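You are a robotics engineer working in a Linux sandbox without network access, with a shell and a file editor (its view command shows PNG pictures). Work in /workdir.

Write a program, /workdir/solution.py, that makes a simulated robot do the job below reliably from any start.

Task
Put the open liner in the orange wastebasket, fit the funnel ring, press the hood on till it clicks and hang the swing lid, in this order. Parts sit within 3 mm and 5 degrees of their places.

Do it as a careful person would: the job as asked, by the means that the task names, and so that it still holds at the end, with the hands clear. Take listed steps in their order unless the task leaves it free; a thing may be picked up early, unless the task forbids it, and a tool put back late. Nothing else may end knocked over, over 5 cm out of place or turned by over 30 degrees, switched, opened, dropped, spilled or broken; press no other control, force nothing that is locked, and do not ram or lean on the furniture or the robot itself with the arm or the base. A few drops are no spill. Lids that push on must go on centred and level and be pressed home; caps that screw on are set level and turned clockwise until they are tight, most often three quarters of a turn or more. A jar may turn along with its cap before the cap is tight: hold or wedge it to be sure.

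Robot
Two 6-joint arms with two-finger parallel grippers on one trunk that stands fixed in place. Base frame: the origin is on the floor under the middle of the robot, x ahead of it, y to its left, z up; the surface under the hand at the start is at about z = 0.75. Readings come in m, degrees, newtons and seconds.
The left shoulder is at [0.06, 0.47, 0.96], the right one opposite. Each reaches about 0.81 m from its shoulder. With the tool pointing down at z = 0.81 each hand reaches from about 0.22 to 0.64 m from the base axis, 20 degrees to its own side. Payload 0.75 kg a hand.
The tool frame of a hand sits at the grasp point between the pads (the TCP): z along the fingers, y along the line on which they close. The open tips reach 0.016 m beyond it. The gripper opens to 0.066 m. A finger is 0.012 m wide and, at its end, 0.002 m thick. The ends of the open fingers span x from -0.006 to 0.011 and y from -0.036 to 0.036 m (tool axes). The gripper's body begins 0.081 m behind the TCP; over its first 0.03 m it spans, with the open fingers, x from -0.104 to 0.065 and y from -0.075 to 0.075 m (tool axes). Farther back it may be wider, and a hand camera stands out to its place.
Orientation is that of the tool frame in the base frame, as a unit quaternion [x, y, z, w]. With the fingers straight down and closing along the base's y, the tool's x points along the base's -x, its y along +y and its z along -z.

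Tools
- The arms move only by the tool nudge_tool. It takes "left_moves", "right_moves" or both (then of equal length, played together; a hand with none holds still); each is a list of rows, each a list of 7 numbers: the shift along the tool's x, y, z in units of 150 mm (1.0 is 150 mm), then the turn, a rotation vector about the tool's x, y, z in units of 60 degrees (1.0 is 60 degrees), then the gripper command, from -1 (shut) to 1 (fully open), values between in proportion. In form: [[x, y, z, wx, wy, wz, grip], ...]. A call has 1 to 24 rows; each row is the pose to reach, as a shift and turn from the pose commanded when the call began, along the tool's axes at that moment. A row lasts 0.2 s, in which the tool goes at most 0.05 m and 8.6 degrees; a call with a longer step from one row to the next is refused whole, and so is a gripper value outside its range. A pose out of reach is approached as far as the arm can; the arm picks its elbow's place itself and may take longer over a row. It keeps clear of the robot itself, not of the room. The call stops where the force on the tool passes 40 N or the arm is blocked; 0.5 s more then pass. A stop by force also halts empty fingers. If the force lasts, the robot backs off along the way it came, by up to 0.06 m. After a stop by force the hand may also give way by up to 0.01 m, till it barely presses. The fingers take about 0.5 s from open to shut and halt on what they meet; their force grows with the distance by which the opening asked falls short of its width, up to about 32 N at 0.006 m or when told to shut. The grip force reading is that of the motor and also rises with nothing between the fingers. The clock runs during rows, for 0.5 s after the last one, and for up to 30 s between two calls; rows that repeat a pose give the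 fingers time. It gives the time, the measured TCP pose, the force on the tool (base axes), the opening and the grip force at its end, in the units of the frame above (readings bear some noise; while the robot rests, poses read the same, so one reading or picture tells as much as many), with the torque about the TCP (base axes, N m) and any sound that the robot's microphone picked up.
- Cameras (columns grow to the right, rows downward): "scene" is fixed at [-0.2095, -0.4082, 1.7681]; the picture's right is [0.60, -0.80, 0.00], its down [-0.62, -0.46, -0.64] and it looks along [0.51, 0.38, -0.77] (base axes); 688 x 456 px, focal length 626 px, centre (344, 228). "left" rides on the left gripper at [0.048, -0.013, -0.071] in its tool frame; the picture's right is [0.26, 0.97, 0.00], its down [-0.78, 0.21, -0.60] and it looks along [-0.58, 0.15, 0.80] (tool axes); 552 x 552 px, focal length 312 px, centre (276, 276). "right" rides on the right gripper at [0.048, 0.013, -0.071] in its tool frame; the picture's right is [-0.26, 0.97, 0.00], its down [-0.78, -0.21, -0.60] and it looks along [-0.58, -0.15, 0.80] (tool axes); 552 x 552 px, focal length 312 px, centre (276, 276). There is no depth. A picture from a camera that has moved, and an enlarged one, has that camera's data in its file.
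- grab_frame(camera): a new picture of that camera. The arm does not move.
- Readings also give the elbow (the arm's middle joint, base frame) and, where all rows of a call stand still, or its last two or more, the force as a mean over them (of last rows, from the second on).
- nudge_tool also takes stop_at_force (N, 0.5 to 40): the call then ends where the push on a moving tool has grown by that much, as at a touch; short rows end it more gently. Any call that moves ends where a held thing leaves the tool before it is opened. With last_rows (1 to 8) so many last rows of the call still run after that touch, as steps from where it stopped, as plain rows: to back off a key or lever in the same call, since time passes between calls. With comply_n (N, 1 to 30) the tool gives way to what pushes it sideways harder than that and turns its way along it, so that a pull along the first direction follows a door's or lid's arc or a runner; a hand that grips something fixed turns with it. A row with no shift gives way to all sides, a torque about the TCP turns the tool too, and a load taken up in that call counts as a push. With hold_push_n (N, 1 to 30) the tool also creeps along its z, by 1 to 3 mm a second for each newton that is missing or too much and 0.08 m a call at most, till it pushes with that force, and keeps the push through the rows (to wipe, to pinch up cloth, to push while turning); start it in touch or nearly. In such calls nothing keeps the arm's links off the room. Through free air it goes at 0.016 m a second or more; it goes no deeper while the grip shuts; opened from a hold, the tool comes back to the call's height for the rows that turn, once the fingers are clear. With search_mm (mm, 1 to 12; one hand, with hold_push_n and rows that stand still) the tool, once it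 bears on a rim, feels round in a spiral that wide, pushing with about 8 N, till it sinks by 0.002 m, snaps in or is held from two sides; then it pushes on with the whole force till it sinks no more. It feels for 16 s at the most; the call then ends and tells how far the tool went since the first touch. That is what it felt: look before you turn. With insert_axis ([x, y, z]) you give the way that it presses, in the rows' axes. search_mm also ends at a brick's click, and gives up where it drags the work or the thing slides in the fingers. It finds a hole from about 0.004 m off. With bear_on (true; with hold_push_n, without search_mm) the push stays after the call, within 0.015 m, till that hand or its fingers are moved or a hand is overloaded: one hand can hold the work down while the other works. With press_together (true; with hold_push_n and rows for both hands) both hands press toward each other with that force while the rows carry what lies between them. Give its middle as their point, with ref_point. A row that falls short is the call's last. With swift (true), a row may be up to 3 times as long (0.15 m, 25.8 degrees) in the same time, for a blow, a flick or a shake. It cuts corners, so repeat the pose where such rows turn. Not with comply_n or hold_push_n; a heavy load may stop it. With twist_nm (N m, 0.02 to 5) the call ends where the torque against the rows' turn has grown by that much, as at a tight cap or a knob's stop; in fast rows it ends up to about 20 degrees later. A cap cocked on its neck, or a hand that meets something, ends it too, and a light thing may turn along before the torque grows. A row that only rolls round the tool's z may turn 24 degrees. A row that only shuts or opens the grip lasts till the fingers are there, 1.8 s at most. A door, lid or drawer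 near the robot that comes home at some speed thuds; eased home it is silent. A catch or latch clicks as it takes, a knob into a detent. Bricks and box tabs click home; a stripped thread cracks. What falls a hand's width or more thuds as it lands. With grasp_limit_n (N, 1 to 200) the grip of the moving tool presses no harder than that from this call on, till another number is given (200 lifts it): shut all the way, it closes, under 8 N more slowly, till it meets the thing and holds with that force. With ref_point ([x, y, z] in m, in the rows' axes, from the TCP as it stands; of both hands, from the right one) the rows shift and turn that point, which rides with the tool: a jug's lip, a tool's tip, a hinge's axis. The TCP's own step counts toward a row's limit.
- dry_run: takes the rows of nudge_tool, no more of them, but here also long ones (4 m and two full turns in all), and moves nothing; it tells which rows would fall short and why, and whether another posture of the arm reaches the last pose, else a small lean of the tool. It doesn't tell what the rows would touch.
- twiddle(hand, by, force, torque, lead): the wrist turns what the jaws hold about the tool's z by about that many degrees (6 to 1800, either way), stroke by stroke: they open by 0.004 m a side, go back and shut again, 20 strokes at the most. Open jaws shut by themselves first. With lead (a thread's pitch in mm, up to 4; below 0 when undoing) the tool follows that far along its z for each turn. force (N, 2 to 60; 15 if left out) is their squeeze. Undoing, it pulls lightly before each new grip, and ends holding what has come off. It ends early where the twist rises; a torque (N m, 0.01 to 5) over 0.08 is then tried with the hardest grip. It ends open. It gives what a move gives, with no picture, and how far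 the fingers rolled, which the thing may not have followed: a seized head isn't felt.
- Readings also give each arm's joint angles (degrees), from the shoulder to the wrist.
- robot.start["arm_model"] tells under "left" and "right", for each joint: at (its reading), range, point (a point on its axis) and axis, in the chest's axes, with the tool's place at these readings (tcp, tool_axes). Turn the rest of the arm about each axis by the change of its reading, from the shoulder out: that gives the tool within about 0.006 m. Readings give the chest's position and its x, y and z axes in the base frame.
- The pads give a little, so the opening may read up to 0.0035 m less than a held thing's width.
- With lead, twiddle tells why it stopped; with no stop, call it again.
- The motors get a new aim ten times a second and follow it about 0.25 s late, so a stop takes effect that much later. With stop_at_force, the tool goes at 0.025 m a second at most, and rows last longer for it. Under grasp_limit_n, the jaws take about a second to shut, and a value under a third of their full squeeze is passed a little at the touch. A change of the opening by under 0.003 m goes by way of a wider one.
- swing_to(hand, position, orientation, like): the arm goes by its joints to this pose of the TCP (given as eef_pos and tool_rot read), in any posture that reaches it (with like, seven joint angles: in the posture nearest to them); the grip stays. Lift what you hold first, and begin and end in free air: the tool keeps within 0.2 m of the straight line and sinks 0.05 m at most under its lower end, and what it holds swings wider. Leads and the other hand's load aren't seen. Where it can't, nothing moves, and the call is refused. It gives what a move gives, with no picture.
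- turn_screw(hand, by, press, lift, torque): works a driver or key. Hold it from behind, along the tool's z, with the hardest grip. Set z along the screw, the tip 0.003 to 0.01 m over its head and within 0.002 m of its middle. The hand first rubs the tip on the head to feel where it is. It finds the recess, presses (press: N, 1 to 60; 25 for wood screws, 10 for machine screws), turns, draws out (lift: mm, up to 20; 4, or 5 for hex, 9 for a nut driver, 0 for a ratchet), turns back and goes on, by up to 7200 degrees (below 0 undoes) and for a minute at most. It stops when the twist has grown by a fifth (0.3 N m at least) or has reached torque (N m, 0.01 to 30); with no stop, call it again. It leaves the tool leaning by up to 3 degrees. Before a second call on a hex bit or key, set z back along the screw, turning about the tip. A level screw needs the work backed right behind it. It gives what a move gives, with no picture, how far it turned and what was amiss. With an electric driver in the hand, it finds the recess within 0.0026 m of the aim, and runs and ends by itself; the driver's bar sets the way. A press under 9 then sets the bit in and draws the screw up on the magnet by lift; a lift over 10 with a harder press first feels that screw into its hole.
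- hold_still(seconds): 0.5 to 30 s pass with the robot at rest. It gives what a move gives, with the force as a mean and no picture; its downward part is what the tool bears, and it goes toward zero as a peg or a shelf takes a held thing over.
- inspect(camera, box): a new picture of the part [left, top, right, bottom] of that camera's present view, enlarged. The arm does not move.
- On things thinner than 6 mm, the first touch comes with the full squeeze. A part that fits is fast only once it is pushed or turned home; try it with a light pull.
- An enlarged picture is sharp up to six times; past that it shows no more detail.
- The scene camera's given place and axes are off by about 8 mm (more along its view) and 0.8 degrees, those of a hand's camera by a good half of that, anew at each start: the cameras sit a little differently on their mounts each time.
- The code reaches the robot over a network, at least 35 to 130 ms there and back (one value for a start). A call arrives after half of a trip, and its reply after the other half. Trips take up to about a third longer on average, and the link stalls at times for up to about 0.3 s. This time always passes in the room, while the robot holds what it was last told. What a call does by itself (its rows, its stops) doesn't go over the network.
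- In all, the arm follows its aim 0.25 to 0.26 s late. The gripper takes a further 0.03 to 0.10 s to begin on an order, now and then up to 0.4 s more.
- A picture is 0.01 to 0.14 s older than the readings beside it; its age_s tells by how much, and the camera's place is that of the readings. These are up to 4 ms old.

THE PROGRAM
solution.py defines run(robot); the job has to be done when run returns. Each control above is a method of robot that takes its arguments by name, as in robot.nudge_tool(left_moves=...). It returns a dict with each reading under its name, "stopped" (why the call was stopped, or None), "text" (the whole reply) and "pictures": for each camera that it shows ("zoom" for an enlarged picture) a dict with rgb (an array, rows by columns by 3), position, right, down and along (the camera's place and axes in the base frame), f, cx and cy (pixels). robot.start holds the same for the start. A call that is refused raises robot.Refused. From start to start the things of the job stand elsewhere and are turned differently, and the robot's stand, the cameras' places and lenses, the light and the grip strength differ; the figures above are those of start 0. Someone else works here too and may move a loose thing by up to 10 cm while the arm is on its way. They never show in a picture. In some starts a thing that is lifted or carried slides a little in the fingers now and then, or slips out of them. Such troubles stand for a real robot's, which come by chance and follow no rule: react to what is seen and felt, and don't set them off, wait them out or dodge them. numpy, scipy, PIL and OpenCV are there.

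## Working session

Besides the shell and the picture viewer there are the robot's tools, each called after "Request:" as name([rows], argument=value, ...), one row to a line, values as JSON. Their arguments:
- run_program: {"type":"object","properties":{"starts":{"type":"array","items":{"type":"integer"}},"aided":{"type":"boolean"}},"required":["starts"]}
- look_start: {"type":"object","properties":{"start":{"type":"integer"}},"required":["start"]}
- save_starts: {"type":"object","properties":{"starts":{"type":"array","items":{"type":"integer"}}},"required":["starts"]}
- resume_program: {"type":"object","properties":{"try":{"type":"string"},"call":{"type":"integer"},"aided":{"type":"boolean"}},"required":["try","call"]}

Start 0 reads:
time_s: 0.0
left_eef_pos: [0.3173, 0.156, 1.0579]
left_tool_rot: [0.003, 1.0, 0.008, -0.006]
left_contact_force: [0.2, -0.2, -0.4]
left_moment: [0.01, 0.02, 0.02]
left_gripper_width: 0.066
left_grasp_force: 0.0
left_joint angles: [50.7, 9.9, 0.0, 77.7, 0.1, 93.5, 50.3]
left_elbow: [0.13, 0.3849, 1.245]
right_eef_pos: [0.3391, -0.0959, 1.0393]
right_tool_rot: [-0.004, 1.0, -0.009, -0.007]
right_contact_force: [0.1, 0.3, 0.6]
right_moment: [0.0, -0.04, 0.01]
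right_gripper_width: 0.066
right_grasp_force: 0.1
right_joint angles: [53.3, 23.1, 0.0, 61.9, 0.1, 96.4, 52.9]
right_elbow: [0.1629, -0.3321, 1.2129]
chest position: [0.0, -0.0001, 0.96]
chest axes: [[1.0, 0.0, 0.0], [0.0, 1.0, 0.0], [0.0, 0.0, 1.0]]
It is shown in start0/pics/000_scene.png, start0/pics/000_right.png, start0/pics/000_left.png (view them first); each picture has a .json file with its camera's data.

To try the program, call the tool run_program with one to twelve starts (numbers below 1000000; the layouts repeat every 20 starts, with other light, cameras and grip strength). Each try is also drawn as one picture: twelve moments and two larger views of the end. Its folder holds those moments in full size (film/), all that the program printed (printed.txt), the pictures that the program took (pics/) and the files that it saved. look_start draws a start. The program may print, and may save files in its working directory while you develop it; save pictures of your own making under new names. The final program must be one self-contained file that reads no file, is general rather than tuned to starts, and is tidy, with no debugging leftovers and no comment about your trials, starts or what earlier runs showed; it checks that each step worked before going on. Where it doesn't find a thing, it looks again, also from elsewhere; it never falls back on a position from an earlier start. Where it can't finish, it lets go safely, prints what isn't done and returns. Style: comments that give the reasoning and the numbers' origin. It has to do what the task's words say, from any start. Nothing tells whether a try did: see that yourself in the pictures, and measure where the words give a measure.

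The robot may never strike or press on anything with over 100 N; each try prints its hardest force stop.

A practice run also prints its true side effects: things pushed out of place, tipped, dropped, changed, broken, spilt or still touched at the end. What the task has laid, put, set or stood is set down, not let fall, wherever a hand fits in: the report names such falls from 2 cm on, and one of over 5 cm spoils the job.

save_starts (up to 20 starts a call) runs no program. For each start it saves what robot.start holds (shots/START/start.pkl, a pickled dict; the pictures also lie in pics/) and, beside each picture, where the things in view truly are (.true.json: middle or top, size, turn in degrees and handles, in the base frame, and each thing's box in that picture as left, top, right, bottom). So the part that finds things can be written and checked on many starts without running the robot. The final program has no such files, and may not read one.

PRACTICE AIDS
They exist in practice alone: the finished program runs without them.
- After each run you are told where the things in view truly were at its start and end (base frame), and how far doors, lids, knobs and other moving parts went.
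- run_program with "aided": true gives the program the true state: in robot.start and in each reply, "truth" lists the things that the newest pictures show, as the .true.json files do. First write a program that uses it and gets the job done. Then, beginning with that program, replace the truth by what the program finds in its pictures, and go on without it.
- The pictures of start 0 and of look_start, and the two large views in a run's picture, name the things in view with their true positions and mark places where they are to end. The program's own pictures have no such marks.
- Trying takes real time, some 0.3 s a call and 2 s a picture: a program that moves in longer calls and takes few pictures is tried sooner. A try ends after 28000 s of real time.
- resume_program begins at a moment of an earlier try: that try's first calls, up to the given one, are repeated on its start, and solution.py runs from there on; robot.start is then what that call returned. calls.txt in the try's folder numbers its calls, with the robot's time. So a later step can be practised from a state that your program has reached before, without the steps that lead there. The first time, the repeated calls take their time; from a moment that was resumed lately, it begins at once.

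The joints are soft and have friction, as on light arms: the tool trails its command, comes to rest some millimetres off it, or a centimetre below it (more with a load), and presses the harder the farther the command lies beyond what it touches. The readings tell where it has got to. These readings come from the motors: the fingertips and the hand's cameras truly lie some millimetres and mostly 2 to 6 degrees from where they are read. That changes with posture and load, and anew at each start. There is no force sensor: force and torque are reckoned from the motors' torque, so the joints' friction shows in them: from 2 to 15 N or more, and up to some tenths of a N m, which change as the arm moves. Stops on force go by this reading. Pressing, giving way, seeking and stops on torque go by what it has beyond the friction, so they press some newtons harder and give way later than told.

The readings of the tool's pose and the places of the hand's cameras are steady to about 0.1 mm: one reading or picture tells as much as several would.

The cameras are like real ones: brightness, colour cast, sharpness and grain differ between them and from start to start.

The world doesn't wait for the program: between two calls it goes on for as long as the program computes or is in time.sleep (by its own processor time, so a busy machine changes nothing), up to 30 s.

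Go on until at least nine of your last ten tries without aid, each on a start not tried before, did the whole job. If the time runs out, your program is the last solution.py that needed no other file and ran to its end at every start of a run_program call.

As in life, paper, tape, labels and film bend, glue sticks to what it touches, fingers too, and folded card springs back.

```bash
cd /workdir; ls -laR . | head -50; cat start0/pics/*.json; nproc; free -g; python3 --version
```

```text
.:
total 16
drwxr-xr-x  4 agent agent 4096 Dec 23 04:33 .
drwxr-xr-x 22 root  root  4096 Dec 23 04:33 ..
drwxr-xr-x  2 agent agent 4096 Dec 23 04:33 pics
drwxr-xr-x  3 agent agent 4096 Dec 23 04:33 start0

./pics:
total 8
drwxr-xr-x 2 agent agent 4096 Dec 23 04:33 .
drwxr-xr-x 4 agent agent 4096 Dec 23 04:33 ..

./start0:
total 12
drwxr-xr-x 3 agent agent 4096 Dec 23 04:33 .
drwxr-xr-x 4 agent agent 4096 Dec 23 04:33 ..
drwxr-xr-x 2 agent agent 4096 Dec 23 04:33 pics

./start0/pics:
total 1092
drwxr-xr-x 2 agent agent   4096 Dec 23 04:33 .
drwxr-xr-x 3 agent agent   4096 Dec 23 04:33 ..
-rw-r--r-- 1 agent agent    197 Jan  1  1970 000_left.json
-rw-r--r-- 1 agent agent 366552 Jan  1  1970 000_left.png
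-rw-r--r-- 1 agent agent    200 Jan  1  1970 000_right.json
-rw-r--r-- 1 agent agent 323089 Jan  1  1970 000_right.png
-rw-r--r-- 1 agent agent    200 Jan  1  1970 000_scene.json
-rw-r--r-- 1 agent agent 405496 Jan  1  1970 000_scene.png
{"position": [0.2708, 0.1419, 1.1306], "right": [-0.2519, 0.9676, 0.018], "down": [0.7846, 0.1933, 0.5891], "along": [0.5665, 0.1625, -0.8079], "f": 312.2, "cx": 276.0, "cy": 276.0, "age_s": 0.048}{"position": [0.2917, -0.0814, 1.1102], "right": [0.2488, 0.9683, -0.0212], "down": [0.7856, -0.189, 0.5891], "along": [0.5664, -0.1632, -0.8078], "f": 312.2, "cx": 276.0, "cy": 276.0, "age_s": 0.029}{"position": [-0.2095, -0.4082, 1.7681], "right": [0.5975, -0.8018, 0.0], "down": [-0.6169, -0.4597, -0.6389], "along": [0.5123, 0.3817, -0.7693], "f": 626.4, "cx": 344.0, "cy": 228.0, "age_s": 0.096}2
               total        used        free      shared  buff/cache   available
Mem:               3           0           3           0           0           3
Swap:              0           0           0
Python 3.13.15
```

View /workdir/start0/pics/000_scene.png

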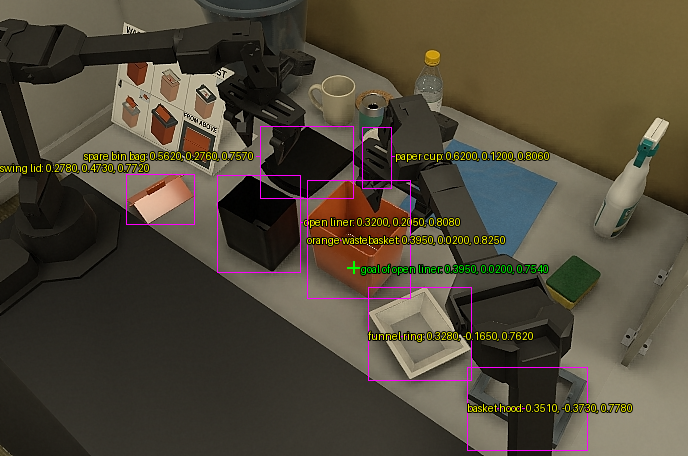

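View /workdir/start0/pics/000_right.png

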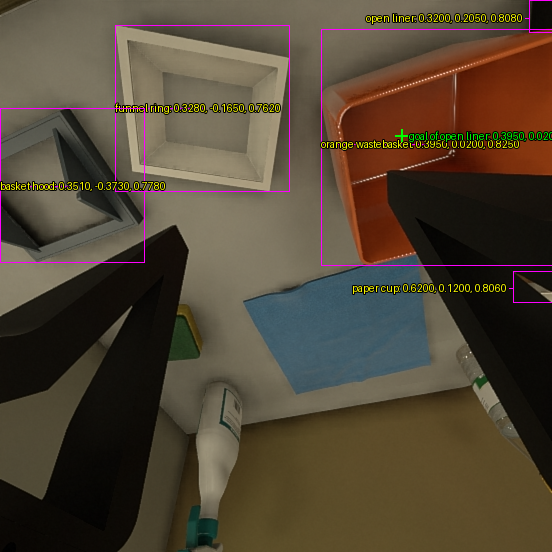

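View /workdir/start0/pics/000_left.png

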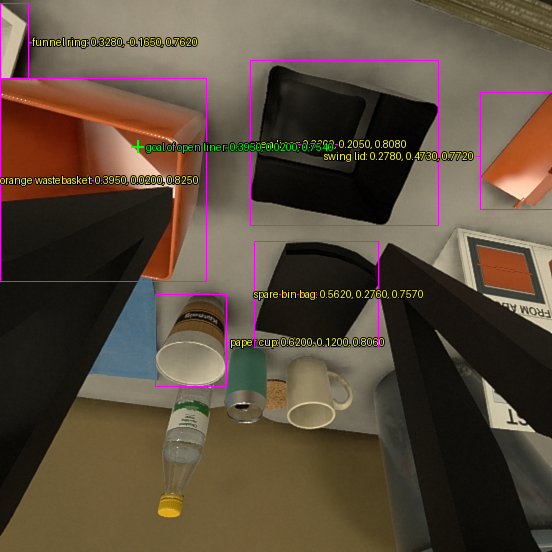

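Request:
save_starts(starts=[0,1,2,3,4,5,6,7,8,9,10,11,12,13,14,15,16,17,18,19])

```text
shots/0: start.pkl, pics/000_scene.true.json, pics/000_right.true.json, pics/000_left.true.json
shots/1: start.pkl, pics/000_scene.true.json, pics/000_right.true.json, pics/000_left.true.json
shots/2: start.pkl, pics/000_scene.true.json, pics/000_right.true.json, pics/000_left.true.json
shots/3: start.pkl, pics/000_scene.true.json, pics/000_right.true.json, pics/000_left.true.json
shots/4: start.pkl, pics/000_scene.true.json, pics/000_right.true.json, pics/000_left.true.json
shots/5: start.pkl, pics/000_scene.true.json, pics/000_right.true.json, pics/000_left.true.json
shots/6: start.pkl, pics/000_scene.true.json, pics/000_right.true.json, pics/000_left.true.json
shots/7: start.pkl, pics/000_scene.true.json, pics/000_right.true.json, pics/000_left.true.json
shots/8: start.pkl, pics/000_scene.true.json, pics/000_right.true.json, pics/000_left.true.json
shots/9: start.pkl, pics/000_scene.true.json, pics/000_right.true.json, pics/000_left.true.json
shots/10: start.pkl, pics/000_scene.true.json, pics/000_right.true.json, pics/000_left.true.json
shots/11: start.pkl, pics/000_scene.true.json, pics/000_right.true.json, pics/000_left.true.json
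shots/12: start.pkl, pics/000_scene.true.json, pics/000_right.true.json, pics/000_left.true.json
shots/13: start.pkl, pics/000_scene.true.json, pics/000_right.true.json, pics/000_left.true.json
shots/14: start.pkl, pics/000_scene.true.json, pics/000_right.true.json, pics/000_left.true.json
shots/15: start.pkl, pics/000_scene.true.json, pics/000_right.true.json, pics/000_left.true.json
shots/16: start.pkl, pics/000_scene.true.json, pics/000_right.true.json, pics/000_left.true.json
shots/17: start.pkl, pics/000_scene.true.json, pics/000_right.true.json, pics/000_left.true.json
shots/18: start.pkl, pics/000_scene.true.json, pics/000_right.true.json, pics/000_left.true.json
shots/19: start.pkl, pics/000_scene.true.json, pics/000_right.true.json, pics/000_left.true.json
```

```bash
cd /workdir; ls -R shots/0; cat shots/0/pics/000_scene.true.json; echo; python3 -c "
import pickle
s=pickle.load(open('shots/0/start.pkl','rb'))
for k,v in s.items():
    if k=='pictures':
        for c,p in v.items(): print(c,{a:(b if a!='rgb' else b.shape) for a,b in p.items()})
    else: print(k,repr(v))
"; pip list 2>/dev/null
```

```text
shots/0:
pics
start.pkl

shots/0/pics:
000_left.json
000_left.png
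000_left.true.json
000_right.json
000_right.png
000_right.true.json
000_scene.json
000_scene.png
000_scene.true.json
{"time_s": 0.0, "things": [{"name": "open liner", "centre": [0.32, 0.205, 0.808], "corners": [[0.368, 0.149, 0.75], [0.362, 0.265, 0.75], [0.272, 0.261, 0.79], [0.278, 0.145, 0.75]], "top_z": 0.882, "box": [217, 175, 300, 272]}, {"name": "desk bin", "top": [0.395, 0.02, 0.754], "size": [0.13, 0.105], "yaw": -90.0}, {"name": "funnel ring", "centre": [0.328, -0.165, 0.762], "size": [0.15, 0.125, 0.025], "yaw": 64.0, "tilt": 0, "foot_top_z": [0.75, 0.775], "box": [368, 287, 471, 380]}, {"name": "swing lid", "centre": [0.278, 0.473, 0.772], "size": [0.136, 0.092, 0.044], "yaw": -10.0, "tilt": 0, "foot_top_z": [0.75, 0.794], "handles": [[0.278, 0.473, 0.788]], "box": [126, 174, 194, 224]}, {"name": "basket hood", "centre": [0.351, -0.373, 0.778], "size": [0.158, 0.133, 0.057], "yaw": -87.0, "tilt": 0, "foot_top_z": [0.75, 0.807], "box": [467, 367, 587, 450]}, {"name": "orange wastebasket", "centre": [0.395, 0.02, 0.825], "size": [0.15, 0.125, 0.15], "yaw": -90.0, "tilt": 0, "foot_top_z": [0.75, 0.9], "box": [307, 180, 410, 298]}, {"name": "paper cup", "centre": [0.62, 0.12, 0.806], "size": [0.09, 0.088, 0.112], "yaw": -90.0, "tilt": 0, "foot_top_z": [0.75, 0.862], "box": [362, 127, 391, 188]}, {"name": "spare bin bag", "centre": [0.562, 0.276, 0.757], "corners": [[0.64, 0.341, 0.76], [0.493, 0.349, 0.75], [0.486, 0.219, 0.751], [0.633, 0.211, 0.76]], "top_z": 0.766, "box": [260, 126, 353, 198]}]}
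stopped None
text 'time_s: 0.0\nleft_eef_pos: [0.3173, 0.156, 1.0579]\nleft_tool_rot: [0.003, 1.0, 0.008, -0.006]\nleft_contact_force: [0.2, -0.2, -0.4]\nleft_moment: [0.01, 0.02, 0.02]\nleft_gripper_width: 0.066\nleft_grasp_force: 0.0\nleft_joint angles: [50.7, 9.9, 0.0, 77.7, 0.1, 93.5, 50.3]\nleft_elbow: [0.13, 0.3849, 1.245]\nright_eef_pos: [0.3391, -0.0959, 1.0393]\nright_tool_rot: [-0.004, 1.0, -0.009, -0.007]\nright_contact_force: [0.1, 0.3, 0.6]\nright_moment: [0.0, -0.04, 0.01]\nright_gripper_width: 0.066\nright_grasp_force: 0.1\nright_joint angles: [53.3, 23.1, 0.0, 61.9, 0.1, 96.4, 52.9]\nright_elbow: [0.1629, -0.3321, 1.2129]\nchest position: [0.0, -0.0001, 0.96]\nchest axes: [[1.0, 0.0, 0.0], [0.0, 1.0, 0.0], [0.0, 0.0, 1.0]]'
time_s 0.0
left_eef_pos [0.3173, 0.156, 1.0579]
left_tool_rot [0.003, 1.0, 0.008, -0.006]
left_contact_force [0.2, -0.2, -0.4]
left_moment [0.01, 0.02, 0.02]
left_gripper_width 0.066
left_grasp_force 0.0
left_joint angles [50.7, 9.9, 0.0, 77.7, 0.1, 93.5, 50.3]
left_elbow [0.13, 0.3849, 1.245]
right_eef_pos [0.3391, -0.0959, 1.0393]
right_tool_rot [-0.004, 1.0, -0.009, -0.007]
right_contact_force [0.1, 0.3, 0.6]
right_moment [0.0, -0.04, 0.01]
right_gripper_width 0.066
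right_grasp_force 0.1
right_joint angles [53.3, 23.1, 0.0, 61.9, 0.1, 96.4, 52.9]
right_elbow [0.1629, -0.3321, 1.2129]
chest position [0.0, -0.0001, 0.96]
chest axes [[1.0, 0.0, 0.0], [0.0, 1.0, 0.0], [0.0, 0.0, 1.0]]
scene {'position': array([-0.2095, -0.4082,  1.7681]), 'right': array([ 0.5975, -0.8018,  0.    ]), 'down': array([-0.6169, -0.4597, -0.6389]), 'along': array([ 0.5123,  0.3817, -0.7693]), 'f': 626.4, 'cx': 344.0, 'cy': 228.0, 'age_s': 0.096, 'rgb': (456, 688, 3)}
right {'position': array([ 0.2917, -0.0814,  1.1102]), 'right': array([ 0.2488,  0.9683, -0.0212]), 'down': array([ 0.7856, -0.189 ,  0.5891]), 'along': array([ 0.5664, -0.1632, -0.8078]), 'f': 312.2, 'cx': 276.0, 'cy': 276.0, 'age_s': 0.029, 'rgb': (552, 552, 3)}
left {'position': array([0.2708, 0.1419, 1.1306]), 'right': array([-0.2519,  0.9676,  0.018 ]), 'down': array([0.7846, 0.1933, 0.5891]), 'along': array([ 0.5665,  0.1625, -0.8079]), 'f': 312.2, 'cx': 276.0, 'cy': 276.0, 'age_s': 0.048, 'rgb': (552, 552, 3)}
arm_model {'left': {'at': [50.65, 9.91, 0.0, 77.73, 0.06, 93.54, 50.32], 'range': [[-175.0, 175.0], [-104.0, 70.0], [0.0, 0.0], [2.0, 178.0], [-175.0, 175.0], [-105.0, 126.0], [-175.0, 175.0]], 'point': [[0.06, 0.47, -0.048], [0.06, 0.47, 0.0], [0.06, 0.47, 0.0], [0.1299, 0.3847, 0.2853], [0.2566, 0.2302, 0.2935], [0.32, 0.1529, 0.2977], [0.3185, 0.1545, 0.193]], 'axis': [[0.0, 0.0, -1.0], [0.7733, 0.634, 0.0], [0.0, 0.0, 0.0], [0.7733, 0.634, 0.0], [-0.6335, 0.7726, -0.0413], [0.7733, 0.634, -0.001], [0.0137, -0.0151, 0.9998]], 'slides': [False, False, False, False, False, False, False], 'tcp': [0.3173, 0.156, 0.098], 'tool_axes': [[-0.9999, 0.0049, 0.013], [0.0051, 0.9999, 0.0151], [-0.013, 0.0151, -0.9998]]}, 'right': {'at': [53.27, 23.12, 0.0, 61.86, 0.06, 96.36, 52.87], 'range':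 [[-175.0, 175.0], [-104.0, 70.0], [0.0, 0.0], [2.0, 178.0], [-175.0, 175.0], [-105.0, 126.0], [-175.0, 175.0]], 'point': [[0.06, -0.47, -0.0481], [0.06, -0.47, 0.0], [0.06, -0.47, 0.0], [0.1632, -0.3317, 0.2525], [0.2824, -0.172, 0.2701], [0.3419, -0.0922, 0.2788], [0.3404, -0.0941, 0.1741]], 'axis': [[0.0, 0.0, 1.0], [-0.8014, 0.5981, 0.0], [0.0, 0.0, 0.0], [-0.8014, 0.5981, 0.0], [0.5958, 0.7984, 0.0876], [-0.8015, 0.598, 0.001], [-0.0147, -0.018, -0.9997]], 'slides': [False, False, False, False, False, False, False], 'tcp': [0.3391, -0.0958, 0.0791], 'tool_axes': [[-0.9999, -0.0062, 0.014], [-0.0064, 0.9998, -0.0179], [-0.0139, -0.018, -0.9997]]}}
```

```bash
cd /workdir; python3 -c "
import json,pickle
for i in range(20):
    t=json.load(open(f'shots/{i}/pics/000_scene.true.json'))
    s=pickle.load(open(f'shots/{i}/start.pkl','rb'))
    print(i, s['pictures']['scene']['position'], s['pictures']['scene']['f'], s['pictures']['left']['f'], s['arm_model']['left']['point'][1], s['chest position'], s['left_eef_pos'], s['right_eef_pos'])
    for th in t['things']:
        print('   ',th['name'],th.get('centre',th.get('top')),th.get('size'),th.get('yaw'),th.get('tilt'),th.get('corners') if 'liner' in th['name'] else '', th.get('top_z',''),th.get('foot_top_z',''))
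"; python3 -c "import numpy, scipy, cv2, PIL; print(numpy.__version__, scipy.__version__, cv2.__version__, PIL.__version__)"; python3 -c "import matplotlib"; python3 -c "import mujoco"; python3 -c "import torch"; which gcc g++
```

```text
0 [-0.2095 -0.4082  1.7681] 626.4 312.2 [0.06, 0.47, 0.0] [0.0, -0.0001, 0.96] [0.3173, 0.156, 1.0579] [0.3391, -0.0959, 1.0393]
    open liner [0.32, 0.205, 0.808] None None None [[0.368, 0.149, 0.75], [0.362, 0.265, 0.75], [0.272, 0.261, 0.79], [0.278, 0.145, 0.75]] 0.882 
    desk bin [0.395, 0.02, 0.754] [0.13, 0.105] -90.0 None   
    funnel ring [0.328, -0.165, 0.762] [0.15, 0.125, 0.025] 64.0 0   [0.75, 0.775]
    swing lid [0.278, 0.473, 0.772] [0.136, 0.092, 0.044] -10.0 0   [0.75, 0.794]
    basket hood [0.351, -0.373, 0.778] [0.158, 0.133, 0.057] -87.0 0   [0.75, 0.807]
    orange wastebasket [0.395, 0.02, 0.825] [0.15, 0.125, 0.15] -90.0 0   [0.75, 0.9]
    paper cup [0.62, 0.12, 0.806] [0.09, 0.088, 0.112] -90.0 0   [0.75, 0.862]
    spare bin bag [0.562, 0.276, 0.757] None None None  0.766 
1 [-0.2905 -0.6706  1.2968] 616.7 312.2 [0.06, 0.47, 0.0] [-0.0001, -0.0, 0.96] [0.3092, 0.1728, 1.0854] [0.3186, -0.1535, 1.0658]
    open liner [0.37, 0.205, 0.808] None None None [[0.418, 0.149, 0.75], [0.412, 0.265, 0.75], [0.322, 0.261, 0.79], [0.328, 0.145, 0.75]] 0.882 
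    desk bin [0.398, 0.026, 0.754] [0.13, 0.105] 124.0 None   
    funnel ring [0.388, -0.171, 0.762] [0.15, 0.125, 0.025] -1.0 0   [0.75, 0.775]
    swing lid [0.344, 0.348, 0.772] [0.136, 0.092, 0.044] -95.0 0   [0.75, 0.794]
    basket hood [0.466, -0.352, 0.778] [0.158, 0.133, 0.057] 171.0 0   [0.75, 0.807]
    orange wastebasket [0.398, 0.026, 0.825] [0.15, 0.125, 0.15] 124.0 0   [0.75, 0.9]
2 [-0.3326 -0.6016  1.5585] 626.4 312.2 [0.06, 0.47, 0.0] [-0.0003, -0.0001, 0.96] [0.3405, 0.0932, 1.0136] [0.359, -0.2135, 1.0153]
    open liner [0.37, 0.155, 0.808] None None None [[0.418, 0.099, 0.75], [0.412, 0.215, 0.75], [0.322, 0.211, 0.79], [0.328, 0.095, 0.75]] 0.882 
    funnel ring [0.405, -0.25, 0.762] [0.15, 0.125, 0.025] -119.0 0   [0.75, 0.775]
    swing lid [0.414, 0.287, 0.772] [0.136, 0.092, 0.044] -8.0 0   [0.75, 0.794]
    basket hood [0.413, -0.466, 0.778] [0.158, 0.133, 0.057] 66.0 0   [0.75, 0.807]
    orange wastebasket [0.445, -0.03, 0.825] [0.15, 0.125, 0.15] -90.0 0   [0.75, 0.9]
    paper cup [0.67, 0.07, 0.806] [0.09, 0.088, 0.112] -90.0 0   [0.75, 0.862]
    spare bin bag [0.612, 0.226, 0.757] None None None  0.766 
    sponge [0.65, -0.39, 0.766] None None None  0.782 
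3 [-0.3898 -1.13    1.4802] 626.4 312.2 [0.06, 0.47, 0.0] [0.0, -0.0001, 0.9601] [0.2885, 0.0197, 1.0761] [0.3002, -0.1867, 1.0802]
    open liner [0.47, 0.055, 0.808] None None None [[0.518, -0.001, 0.75], [0.512, 0.115, 0.75], [0.422, 0.11, 0.79], [0.428, -0.005, 0.75]] 0.882 
    desk bin [0.484, -0.098, 0.754] [0.13, 0.105] 159.0 None   
    funnel ring [0.545, -0.323, 0.762] [0.15, 0.125, 0.025] -2.0 0   [0.75, 0.775]
    swing lid [0.426, 0.306, 0.772] [0.136, 0.092, 0.044] 95.0 0   [0.75, 0.794]
    basket hood [0.504, -0.537, 0.778] [0.158, 0.133, 0.057] -53.0 0   [0.75, 0.807]
    orange wastebasket [0.484, -0.098, 0.825] [0.15, 0.125, 0.15] 159.0 0   [0.75, 0.9]
4 [-0.2801  0.6925  1.5001] 622.5 312.2 [0.06, 0.47, 0.0] [0.0001, -0.0001, 0.9599] [0.3476, 0.0628, 1.0181] [0.3964, -0.2937, 1.0662]
    open liner [0.37, 0.105, 0.808] None None None [[0.418, 0.049, 0.75], [0.412, 0.165, 0.75], [0.322, 0.161, 0.79], [0.328, 0.045, 0.75]] 0.882 
    desk bin [0.433, -0.065, 0.754] [0.13, 0.105] 178.0 None   
    funnel ring [0.366, -0.226, 0.762] [0.15, 0.125, 0.025] 178.0 0   [0.75, 0.775]
    swing lid [0.341, 0.304, 0.772] [0.136, 0.092, 0.044] 94.0 0   [0.75, 0.794]
    basket hood [0.383, -0.398, 0.778] [0.158, 0.133, 0.057] -19.0 0   [0.75, 0.807]
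    orange wastebasket [0.433, -0.065, 0.825] [0.15, 0.125, 0.15] 178.0 0   [0.75, 0.9]
    spare bin bag [0.612, 0.176, 0.757] None None None  0.766 
    paper cup [0.67, 0.02, 0.806] [0.09, 0.088, 0.112] -90.0 0   [0.75, 0.862]
    sponge [0.65, -0.44, 0.766] None None None  0.782 
5 [-0.3257 -0.7758  1.9013] 626.4 312.2 [0.06, 0.47, 0.0] [-0.0, 0.0002, 0.96] [0.3467, 0.0647, 1.0181] [0.3323, -0.2542, 1.0893]
    open liner [0.42, 0.105, 0.808] None None None [[0.468, 0.049, 0.75], [0.462, 0.165, 0.75], [0.372, 0.16, 0.79], [0.378, 0.045, 0.75]] 0.882 
    funnel ring [0.53, -0.297, 0.762] [0.15, 0.125, 0.025] -60.0 0   [0.75, 0.775]
    swing lid [0.404, 0.283, 0.772] [0.136, 0.092, 0.044] -82.0 0   [0.75, 0.794]
    basket hood [0.441, -0.502, 0.778] [0.158, 0.133, 0.057] 81.0 0   [0.75, 0.807]
    orange wastebasket [0.463, -0.069, 0.825] [0.15, 0.125, 0.15] 132.0 0   [0.75, 0.9]
    spare bin bag [0.662, 0.176, 0.757] None None None  0.766 
    paper cup [0.72, 0.02, 0.806] [0.09, 0.088, 0.112] -90.0 0   [0.75, 0.862]
6 [-0.3645 -1.0344  1.2939] 626.4 312.2 [0.06, 0.47, 0.0] [-0.0001, -0.0001, 0.96] [0.3157, 0.1607, 1.0605] [0.3234, -0.1405, 1.057]
    open liner [0.47, 0.205, 0.808] None None None [[0.518, 0.149, 0.75], [0.512, 0.265, 0.75], [0.422, 0.261, 0.79], [0.428, 0.145, 0.75]] 0.882 
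    funnel ring [0.481, -0.193, 0.762] [0.15, 0.125, 0.025] -83.0 0   [0.75, 0.775]
    swing lid [0.443, 0.426, 0.772] [0.136, 0.092, 0.044] 96.0 0   [0.75, 0.794]
    basket hood [0.487, -0.398, 0.778] [0.158, 0.133, 0.057] 76.0 0   [0.75, 0.807]
    orange wastebasket [0.572, 0.012, 0.825] [0.15, 0.125, 0.15] 111.0 0   [0.75, 0.9]
7 [-0.3577  0.3949  1.6208] 608.5 312.2 [0.06, 0.47, 0.0] [0.0001, -0.0, 0.9599] [0.3473, 0.063, 1.0181] [0.3834, -0.3806, 1.0469]
    open liner [0.42, 0.055, 0.808] None None None [[0.468, -0.001, 0.75], [0.462, 0.115, 0.75], [0.372, 0.111, 0.79], [0.378, -0.005, 0.75]] 0.882 
    desk bin [0.389, -0.097, 0.754] [0.13, 0.105] -88.0 None   
    funnel ring [0.519, -0.335, 0.762] [0.15, 0.125, 0.025] 138.0 0   [0.75, 0.775]
    swing lid [0.371, 0.269, 0.772] [0.136, 0.092, 0.044] -91.0 0   [0.75, 0.794]
    basket hood [0.489, -0.608, 0.778] [0.158, 0.133, 0.057] 20.0 0   [0.75, 0.807]
    orange wastebasket [0.389, -0.097, 0.825] [0.15, 0.125, 0.15] -88.0 0   [0.75, 0.9]
    spare bin bag [0.662, 0.126, 0.757] None None None  0.766 
    sponge [0.7, -0.49, 0.766] None None None  0.782 
    paper cup [0.72, -0.03, 0.806] [0.09, 0.088, 0.112] -90.0 0   [0.75, 0.862]
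    basket leaflet [0.558, 0.413, 0.857] [0.33, 0.163, 0.213] -79.0 0   [0.75, 0.963]
8 [-0.4086  0.7935  1.98  ] 626.4 312.2 [0.06, 0.47, 0.0] [0.0, -0.0003, 0.9598] [0.2714, 0.101, 1.0672] [0.3277, -0.1307, 1.0199]
    open liner [0.32, 0.205, 0.808] None None None [[0.368, 0.149, 0.75], [0.362, 0.265, 0.75], [0.272, 0.261, 0.79], [0.278, 0.145, 0.75]] 0.882 
    funnel ring [0.436, -0.169, 0.762] [0.15, 0.125, 0.025] 22.0 0   [0.75, 0.775]
    swing lid [0.299, 0.33, 0.772] [0.136, 0.092, 0.044] -179.0 0   [0.75, 0.794]
    basket hood [0.38, -0.37, 0.778] [0.158, 0.133, 0.057] 31.0 0   [0.75, 0.807]
    orange wastebasket [0.416, 0.029, 0.825] [0.15, 0.125, 0.15] -112.0 0   [0.75, 0.9]
    sponge [0.6, -0.34, 0.766] None None None  0.782 
    paper cup [0.62, 0.12, 0.806] [0.09, 0.088, 0.112] -90.0 0   [0.75, 0.862]
9 [-0.2831 -0.585   1.5511] 602.2 312.2 [0.06, 0.47, 0.0] [0.0001, 0.0001, 0.96] [0.332, 0.121, 1.0188] [0.2746, -0.0903, 1.0762]
    open liner [0.37, 0.205, 0.808] None None None [[0.418, 0.149, 0.75], [0.412, 0.265, 0.75], [0.322, 0.261, 0.79], [0.328, 0.145, 0.75]] 0.882 
    desk bin [0.419, 0.024, 0.754] [0.13, 0.105] -14.0 None   
    funnel ring [0.42, -0.158, 0.762] [0.15, 0.125, 0.025] 89.0 0   [0.75, 0.775]
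    swing lid [0.352, 0.397, 0.772] [0.136, 0.092, 0.044] 107.0 0   [0.75, 0.794]
    basket hood [0.442, -0.411, 0.778] [0.158, 0.133, 0.057] 9.0 0   [0.75, 0.807]
    orange wastebasket [0.419, 0.024, 0.825] [0.15, 0.125, 0.15] -14.0 0   [0.75, 0.9]
    paper cup [0.67, 0.12, 0.806] [0.09, 0.088, 0.112] -90.0 0   [0.75, 0.862]
    spare bin bag [0.612, 0.276, 0.757] None None None  0.766 
10 [-0.6312  1.3014  1.8268] 626.4 312.2 [0.06, 0.47, 0.0] [-0.0001, -0.0003, 0.9598] [0.2671, 0.1139, 1.0883] [0.3033, -0.182, 1.0991]
    open liner [0.37, 0.155, 0.808] None None None [[0.418, 0.099, 0.75], [0.412, 0.215, 0.75], [0.322, 0.211, 0.79], [0.328, 0.095, 0.75]] 0.882 
    desk bin [0.377, -0.003, 0.754] [0.13, 0.105] 149.0 None   
    funnel ring [0.461, -0.225, 0.762] [0.15, 0.125, 0.025] 160.0 0   [0.75, 0.775]
    swing lid [0.345, 0.296, 0.772] [0.136, 0.092, 0.044] -84.0 0   [0.75, 0.794]
    basket hood [0.39, -0.418, 0.778] [0.158, 0.133, 0.057] 166.0 0   [0.75, 0.807]
    orange wastebasket [0.377, -0.003, 0.825] [0.15, 0.125, 0.15] 149.0 0   [0.75, 0.9]
11 [-0.448  -0.635   1.7862] 626.4 312.2 [0.06, 0.47, 0.0] [-0.0002, 0.0002, 0.9601] [0.3641, 0.2055, 1.0198] [0.2722, -0.0977, 1.0814]
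    open liner [0.42, 0.205, 0.808] None None None [[0.468, 0.149, 0.75], [0.462, 0.265, 0.75], [0.372, 0.26, 0.79], [0.378, 0.145, 0.75]] 0.882 
    desk bin [0.397, 0.046, 0.754] [0.13, 0.105] 104.0 None   
    funnel ring [0.473, -0.162, 0.762] [0.15, 0.125, 0.025] 5.0 0   [0.75, 0.775]
    swing lid [0.373, 0.481, 0.772] [0.136, 0.092, 0.044] -87.0 0   [0.75, 0.794]
    basket hood [0.427, -0.326, 0.778] [0.158, 0.133, 0.057] -89.0 0   [0.75, 0.807]
    orange wastebasket [0.397, 0.046, 0.825] [0.15, 0.125, 0.15] 104.0 0   [0.75, 0.9]
    spare bin bag [0.662, 0.276, 0.757] None None None  0.766 
    paper cup [0.72, 0.12, 0.806] [0.09, 0.088, 0.112] -90.0 0   [0.75, 0.862]
    basket leaflet [0.541, 0.566, 0.857] [0.33, 0.163, 0.213] -92.0 0   [0.75, 0.963]
12 [-0.5615  1.2612  2.0131] 626.4 312.2 [0.06, 0.47, 0.0] [-0.0001, -0.0, 0.9601] [0.3493, 0.0504, 1.0175] [0.3014, -0.2902, 1.1493]
    open liner [0.37, 0.105, 0.808] None None None [[0.418, 0.049, 0.75], [0.412, 0.165, 0.75], [0.322, 0.161, 0.79], [0.328, 0.045, 0.75]] 0.882 
    desk bin [0.341, -0.09, 0.754] [0.13, 0.105] 11.0 None   
    funnel ring [0.42, -0.305, 0.762] [0.15, 0.125, 0.025] 24.0 0   [0.75, 0.775]
    swing lid [0.314, 0.299, 0.772] [0.136, 0.092, 0.044] -21.0 0   [0.75, 0.794]
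    basket hood [0.406, -0.535, 0.778] [0.158, 0.133, 0.057] 146.0 0   [0.75, 0.807]
    orange wastebasket [0.341, -0.09, 0.825] [0.15, 0.125, 0.15] 11.0 0   [0.75, 0.9]
    paper cup [0.67, 0.02, 0.806] [0.09, 0.088, 0.112] -90.0 0   [0.75, 0.862]
    spare bin bag [0.612, 0.176, 0.757] None None None  0.766 
13 [-0.3216 -0.7169  1.5597] 626.4 312.2 [0.06, 0.47, 0.0] [-0.0001, 0.0, 0.9599] [0.2882, -0.0109, 1.0174] [0.3749, -0.3221, 1.0697]
    open liner [0.37, 0.055, 0.808] None None None [[0.418, -0.001, 0.75], [0.412, 0.115, 0.75], [0.322, 0.111, 0.79], [0.328, -0.005, 0.75]] 0.882 
    funnel ring [0.407, -0.354, 0.762] [0.15, 0.125, 0.025] -143.0 0   [0.75, 0.775]
    swing lid [0.364, 0.17, 0.772] [0.136, 0.092, 0.044] 2.0 0   [0.75, 0.794]
    basket hood [0.404, -0.568, 0.778] [0.158, 0.133, 0.057] 159.0 0   [0.75, 0.807]
    orange wastebasket [0.404, -0.097, 0.825] [0.15, 0.125, 0.15] -169.0 0   [0.75, 0.9]
    spare bin bag [0.612, 0.126, 0.757] None None None  0.766 
    paper cup [0.67, -0.03, 0.806] [0.09, 0.088, 0.112] -90.0 0   [0.75, 0.862]
    sponge [0.65, -0.49, 0.766] None None None  0.782 
14 [-0.3657 -1.1656  1.3298] 626.4 312.2 [0.06, 0.47, 0.0] [-0.0, 0.0, 0.9601] [0.3193, 0.1529, 1.0198] [0.3258, -0.135, 1.0197]
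    open liner [0.42, 0.205, 0.808] None None None [[0.468, 0.149, 0.75], [0.462, 0.265, 0.75], [0.372, 0.261, 0.79], [0.378, 0.145, 0.75]] 0.882 
    funnel ring [0.475, -0.242, 0.762] [0.15, 0.125, 0.025] -111.0 0   [0.75, 0.775]
    swing lid [0.369, 0.393, 0.772] [0.136, 0.092, 0.044] -86.0 0   [0.75, 0.794]
    basket hood [0.497, -0.476, 0.778] [0.158, 0.133, 0.057] -88.0 0   [0.75, 0.807]
    orange wastebasket [0.451, 0.008, 0.825] [0.15, 0.125, 0.15] 12.0 0   [0.75, 0.9]
15 [-0.2727 -0.6737  1.6334] 577.6 312.2 [0.06, 0.47, 0.0] [0.0, -0.0002, 0.9599] [0.3506, 0.0389, 1.0174] [0.4199, -0.3595, 1.0765]
    open liner [0.37, 0.105, 0.808] None None None [[0.418, 0.049, 0.75], [0.412, 0.165, 0.75], [0.322, 0.161, 0.79], [0.328, 0.045, 0.75]] 0.882 
    desk bin [0.4, -0.1, 0.754] [0.13, 0.105] 166.0 None   
    funnel ring [0.416, -0.29, 0.762] [0.15, 0.125, 0.025] 178.0 0   [0.75, 0.775]
    swing lid [0.325, 0.309, 0.772] [0.136, 0.092, 0.044] -96.0 0   [0.75, 0.794]
    basket hood [0.461, -0.521, 0.778] [0.158, 0.133, 0.057] 55.0 0   [0.75, 0.807]
    orange wastebasket [0.4, -0.1, 0.825] [0.15, 0.125, 0.15] 166.0 0   [0.75, 0.9]
    paper cup [0.67, 0.02, 0.806] [0.09, 0.088, 0.112] -90.0 0   [0.75, 0.862]
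    spare bin bag [0.612, 0.176, 0.757] None None None  0.766 
    sponge [0.65, -0.44, 0.766] None None None  0.782 
    spray bottle trigger [0.813, -0.44, 0.975] None None None   
16 [0.8689 0.9936 1.2633] 518.5 312.2 [0.06, 0.47, 0.0] [-0.0001, -0.0001, 0.9599] [0.271, 0.1035, 1.0701] [0.3136, -0.1635, 1.0848]
    open liner [0.32, 0.205, 0.808] None None None [[0.368, 0.149, 0.75], [0.362, 0.265, 0.75], [0.272, 0.261, 0.79], [0.278, 0.145, 0.75]] 0.882 
    desk bin [0.32, 0.033, 0.754] [0.13, 0.105] 56.0 None   
    funnel ring [0.381, -0.215, 0.762] [0.15, 0.125, 0.025] 166.0 0   [0.75, 0.775]
    swing lid [0.296, 0.324, 0.772] [0.136, 0.092, 0.044] 1.0 0   [0.75, 0.794]
    basket hood [0.364, -0.389, 0.778] [0.158, 0.133, 0.057] 6.0 0   [0.75, 0.807]
    orange wastebasket [0.32, 0.033, 0.825] [0.15, 0.125, 0.15] 56.0 0   [0.75, 0.9]
    paper cup [0.62, 0.12, 0.806] [0.09, 0.088, 0.112] -90.0 0   [0.75, 0.862]
17 [-0.494   1.0252  1.6928] 626.4 312.2 [0.06, 0.47, 0.0] [-0.0, 0.0001, 0.9601] [0.3246, 0.1411, 1.02] [0.3344, -0.1134, 1.0191]
    open liner [0.42, 0.205, 0.808] None None None [[0.468, 0.149, 0.75], [0.462, 0.265, 0.75], [0.372, 0.261, 0.79], [0.378, 0.145, 0.75]] 0.882 
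    funnel ring [0.44, -0.153, 0.762] [0.15, 0.125, 0.025] -106.0 0   [0.75, 0.775]
    swing lid [0.388, 0.338, 0.772] [0.136, 0.092, 0.044] -1.0 0   [0.75, 0.794]
    basket hood [0.502, -0.442, 0.778] [0.158, 0.133, 0.057] 111.0 0   [0.75, 0.807]
    orange wastebasket [0.502, 0.048, 0.825] [0.15, 0.125, 0.15] 20.0 0   [0.75, 0.9]
    spare bin bag [0.662, 0.276, 0.757] None None None  0.766 
18 [-0.5933  1.2372  1.9005] 626.4 312.2 [0.06, 0.47, 0.0] [-0.0, 0.0002, 0.9601] [0.3347, 0.1144, 1.0186] [0.3494, -0.2296, 1.0743]
    open liner [0.42, 0.105, 0.808] None None None [[0.468, 0.049, 0.75], [0.462, 0.165, 0.75], [0.372, 0.161, 0.79], [0.378, 0.045, 0.75]] 0.882 
    funnel ring [0.439, -0.246, 0.762] [0.15, 0.125, 0.025] -113.0 0   [0.75, 0.775]
    swing lid [0.387, 0.252, 0.772] [0.136, 0.092, 0.044] -82.0 0   [0.75, 0.794]
    basket hood [0.454, -0.46, 0.778] [0.158, 0.133, 0.057] -177.0 0   [0.75, 0.807]
    orange wastebasket [0.494, -0.045, 0.825] [0.15, 0.125, 0.15] 165.0 0   [0.75, 0.9]
    spare bin bag [0.662, 0.176, 0.757] None None None  0.766 
    paper cup [0.72, 0.02, 0.806] [0.09, 0.088, 0.112] -90.0 0   [0.75, 0.862]
19 [-0.3969  0.693   1.5317] 622.0 312.2 [0.06, 0.47, 0.0] [0.0002, 0.0, 0.9599] [0.3491, 0.0509, 1.0176] [0.4128, -0.2844, 1.0428]
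    open liner [0.32, 0.105, 0.808] None None None [[0.368, 0.049, 0.75], [0.362, 0.165, 0.75], [0.272, 0.161, 0.79], [0.278, 0.045, 0.75]] 0.882 
    desk bin [0.344, -0.057, 0.754] [0.13, 0.105] -104.0 None   
    funnel ring [0.337, -0.281, 0.762] [0.15, 0.125, 0.025] -39.0 0   [0.75, 0.775]
    swing lid [0.27, 0.293, 0.772] [0.136, 0.092, 0.044] 110.0 0   [0.75, 0.794]
    basket hood [0.328, -0.543, 0.778] [0.158, 0.133, 0.057] 121.0 0   [0.75, 0.807]
    orange wastebasket [0.344, -0.057, 0.825] [0.15, 0.125, 0.15] -104.0 0   [0.75, 0.9]
    paper cup [0.62, 0.02, 0.806] [0.09, 0.088, 0.112] -90.0 0   [0.75, 0.862]
    spare bin bag [0.562, 0.176, 0.757] None None None  0.766 
    sponge [0.6, -0.44, 0.766] None None None  0.782 
    spray bottle trigger [0.763, -0.44, 0.975] None None None   
    cleaning cloth [0.7, -0.182, 0.753] None None None  0.761 
    empty can [0.71, 0.11, 0.807] [0.066, 0.066, 0.115] -90.0 0   [0.75, 0.865]
2.3.5 1.16.1 4.12.0 12.3.0Traceback (most recent call last):
  File "<string>", line 1, in <module>
    import matplotlib
ModuleNotFoundError: No module named 'matplotlib'
Traceback (most recent call last):
  File "<string>", line 1, in <module>
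    import torch
ModuleNotFoundError: No module named 'torch'
which: no gcc in (/usr/local/sbin:/usr/local/bin:/usr/sbin:/usr/bin:/sbin:/bin)
which: no g++ in (/usr/local/sbin:/usr/local/bin:/usr/sbin:/usr/bin:/sbin:/bin)
```

```bash
cd /workdir; mkdir -p v; python3 -c "
from PIL import Image
for k in range(4):
    im=Image.new('RGB',(688*2,456*3))
    for j in range(6):
        i=k*6+j
        if i<20: im.paste(Image.open(f'shots/{i}/pics/000_scene.png'),((j%2)*688,(j//2)*456))
    im.save(f'v/sc{k}.png')
"
```

```text
(no output)
```

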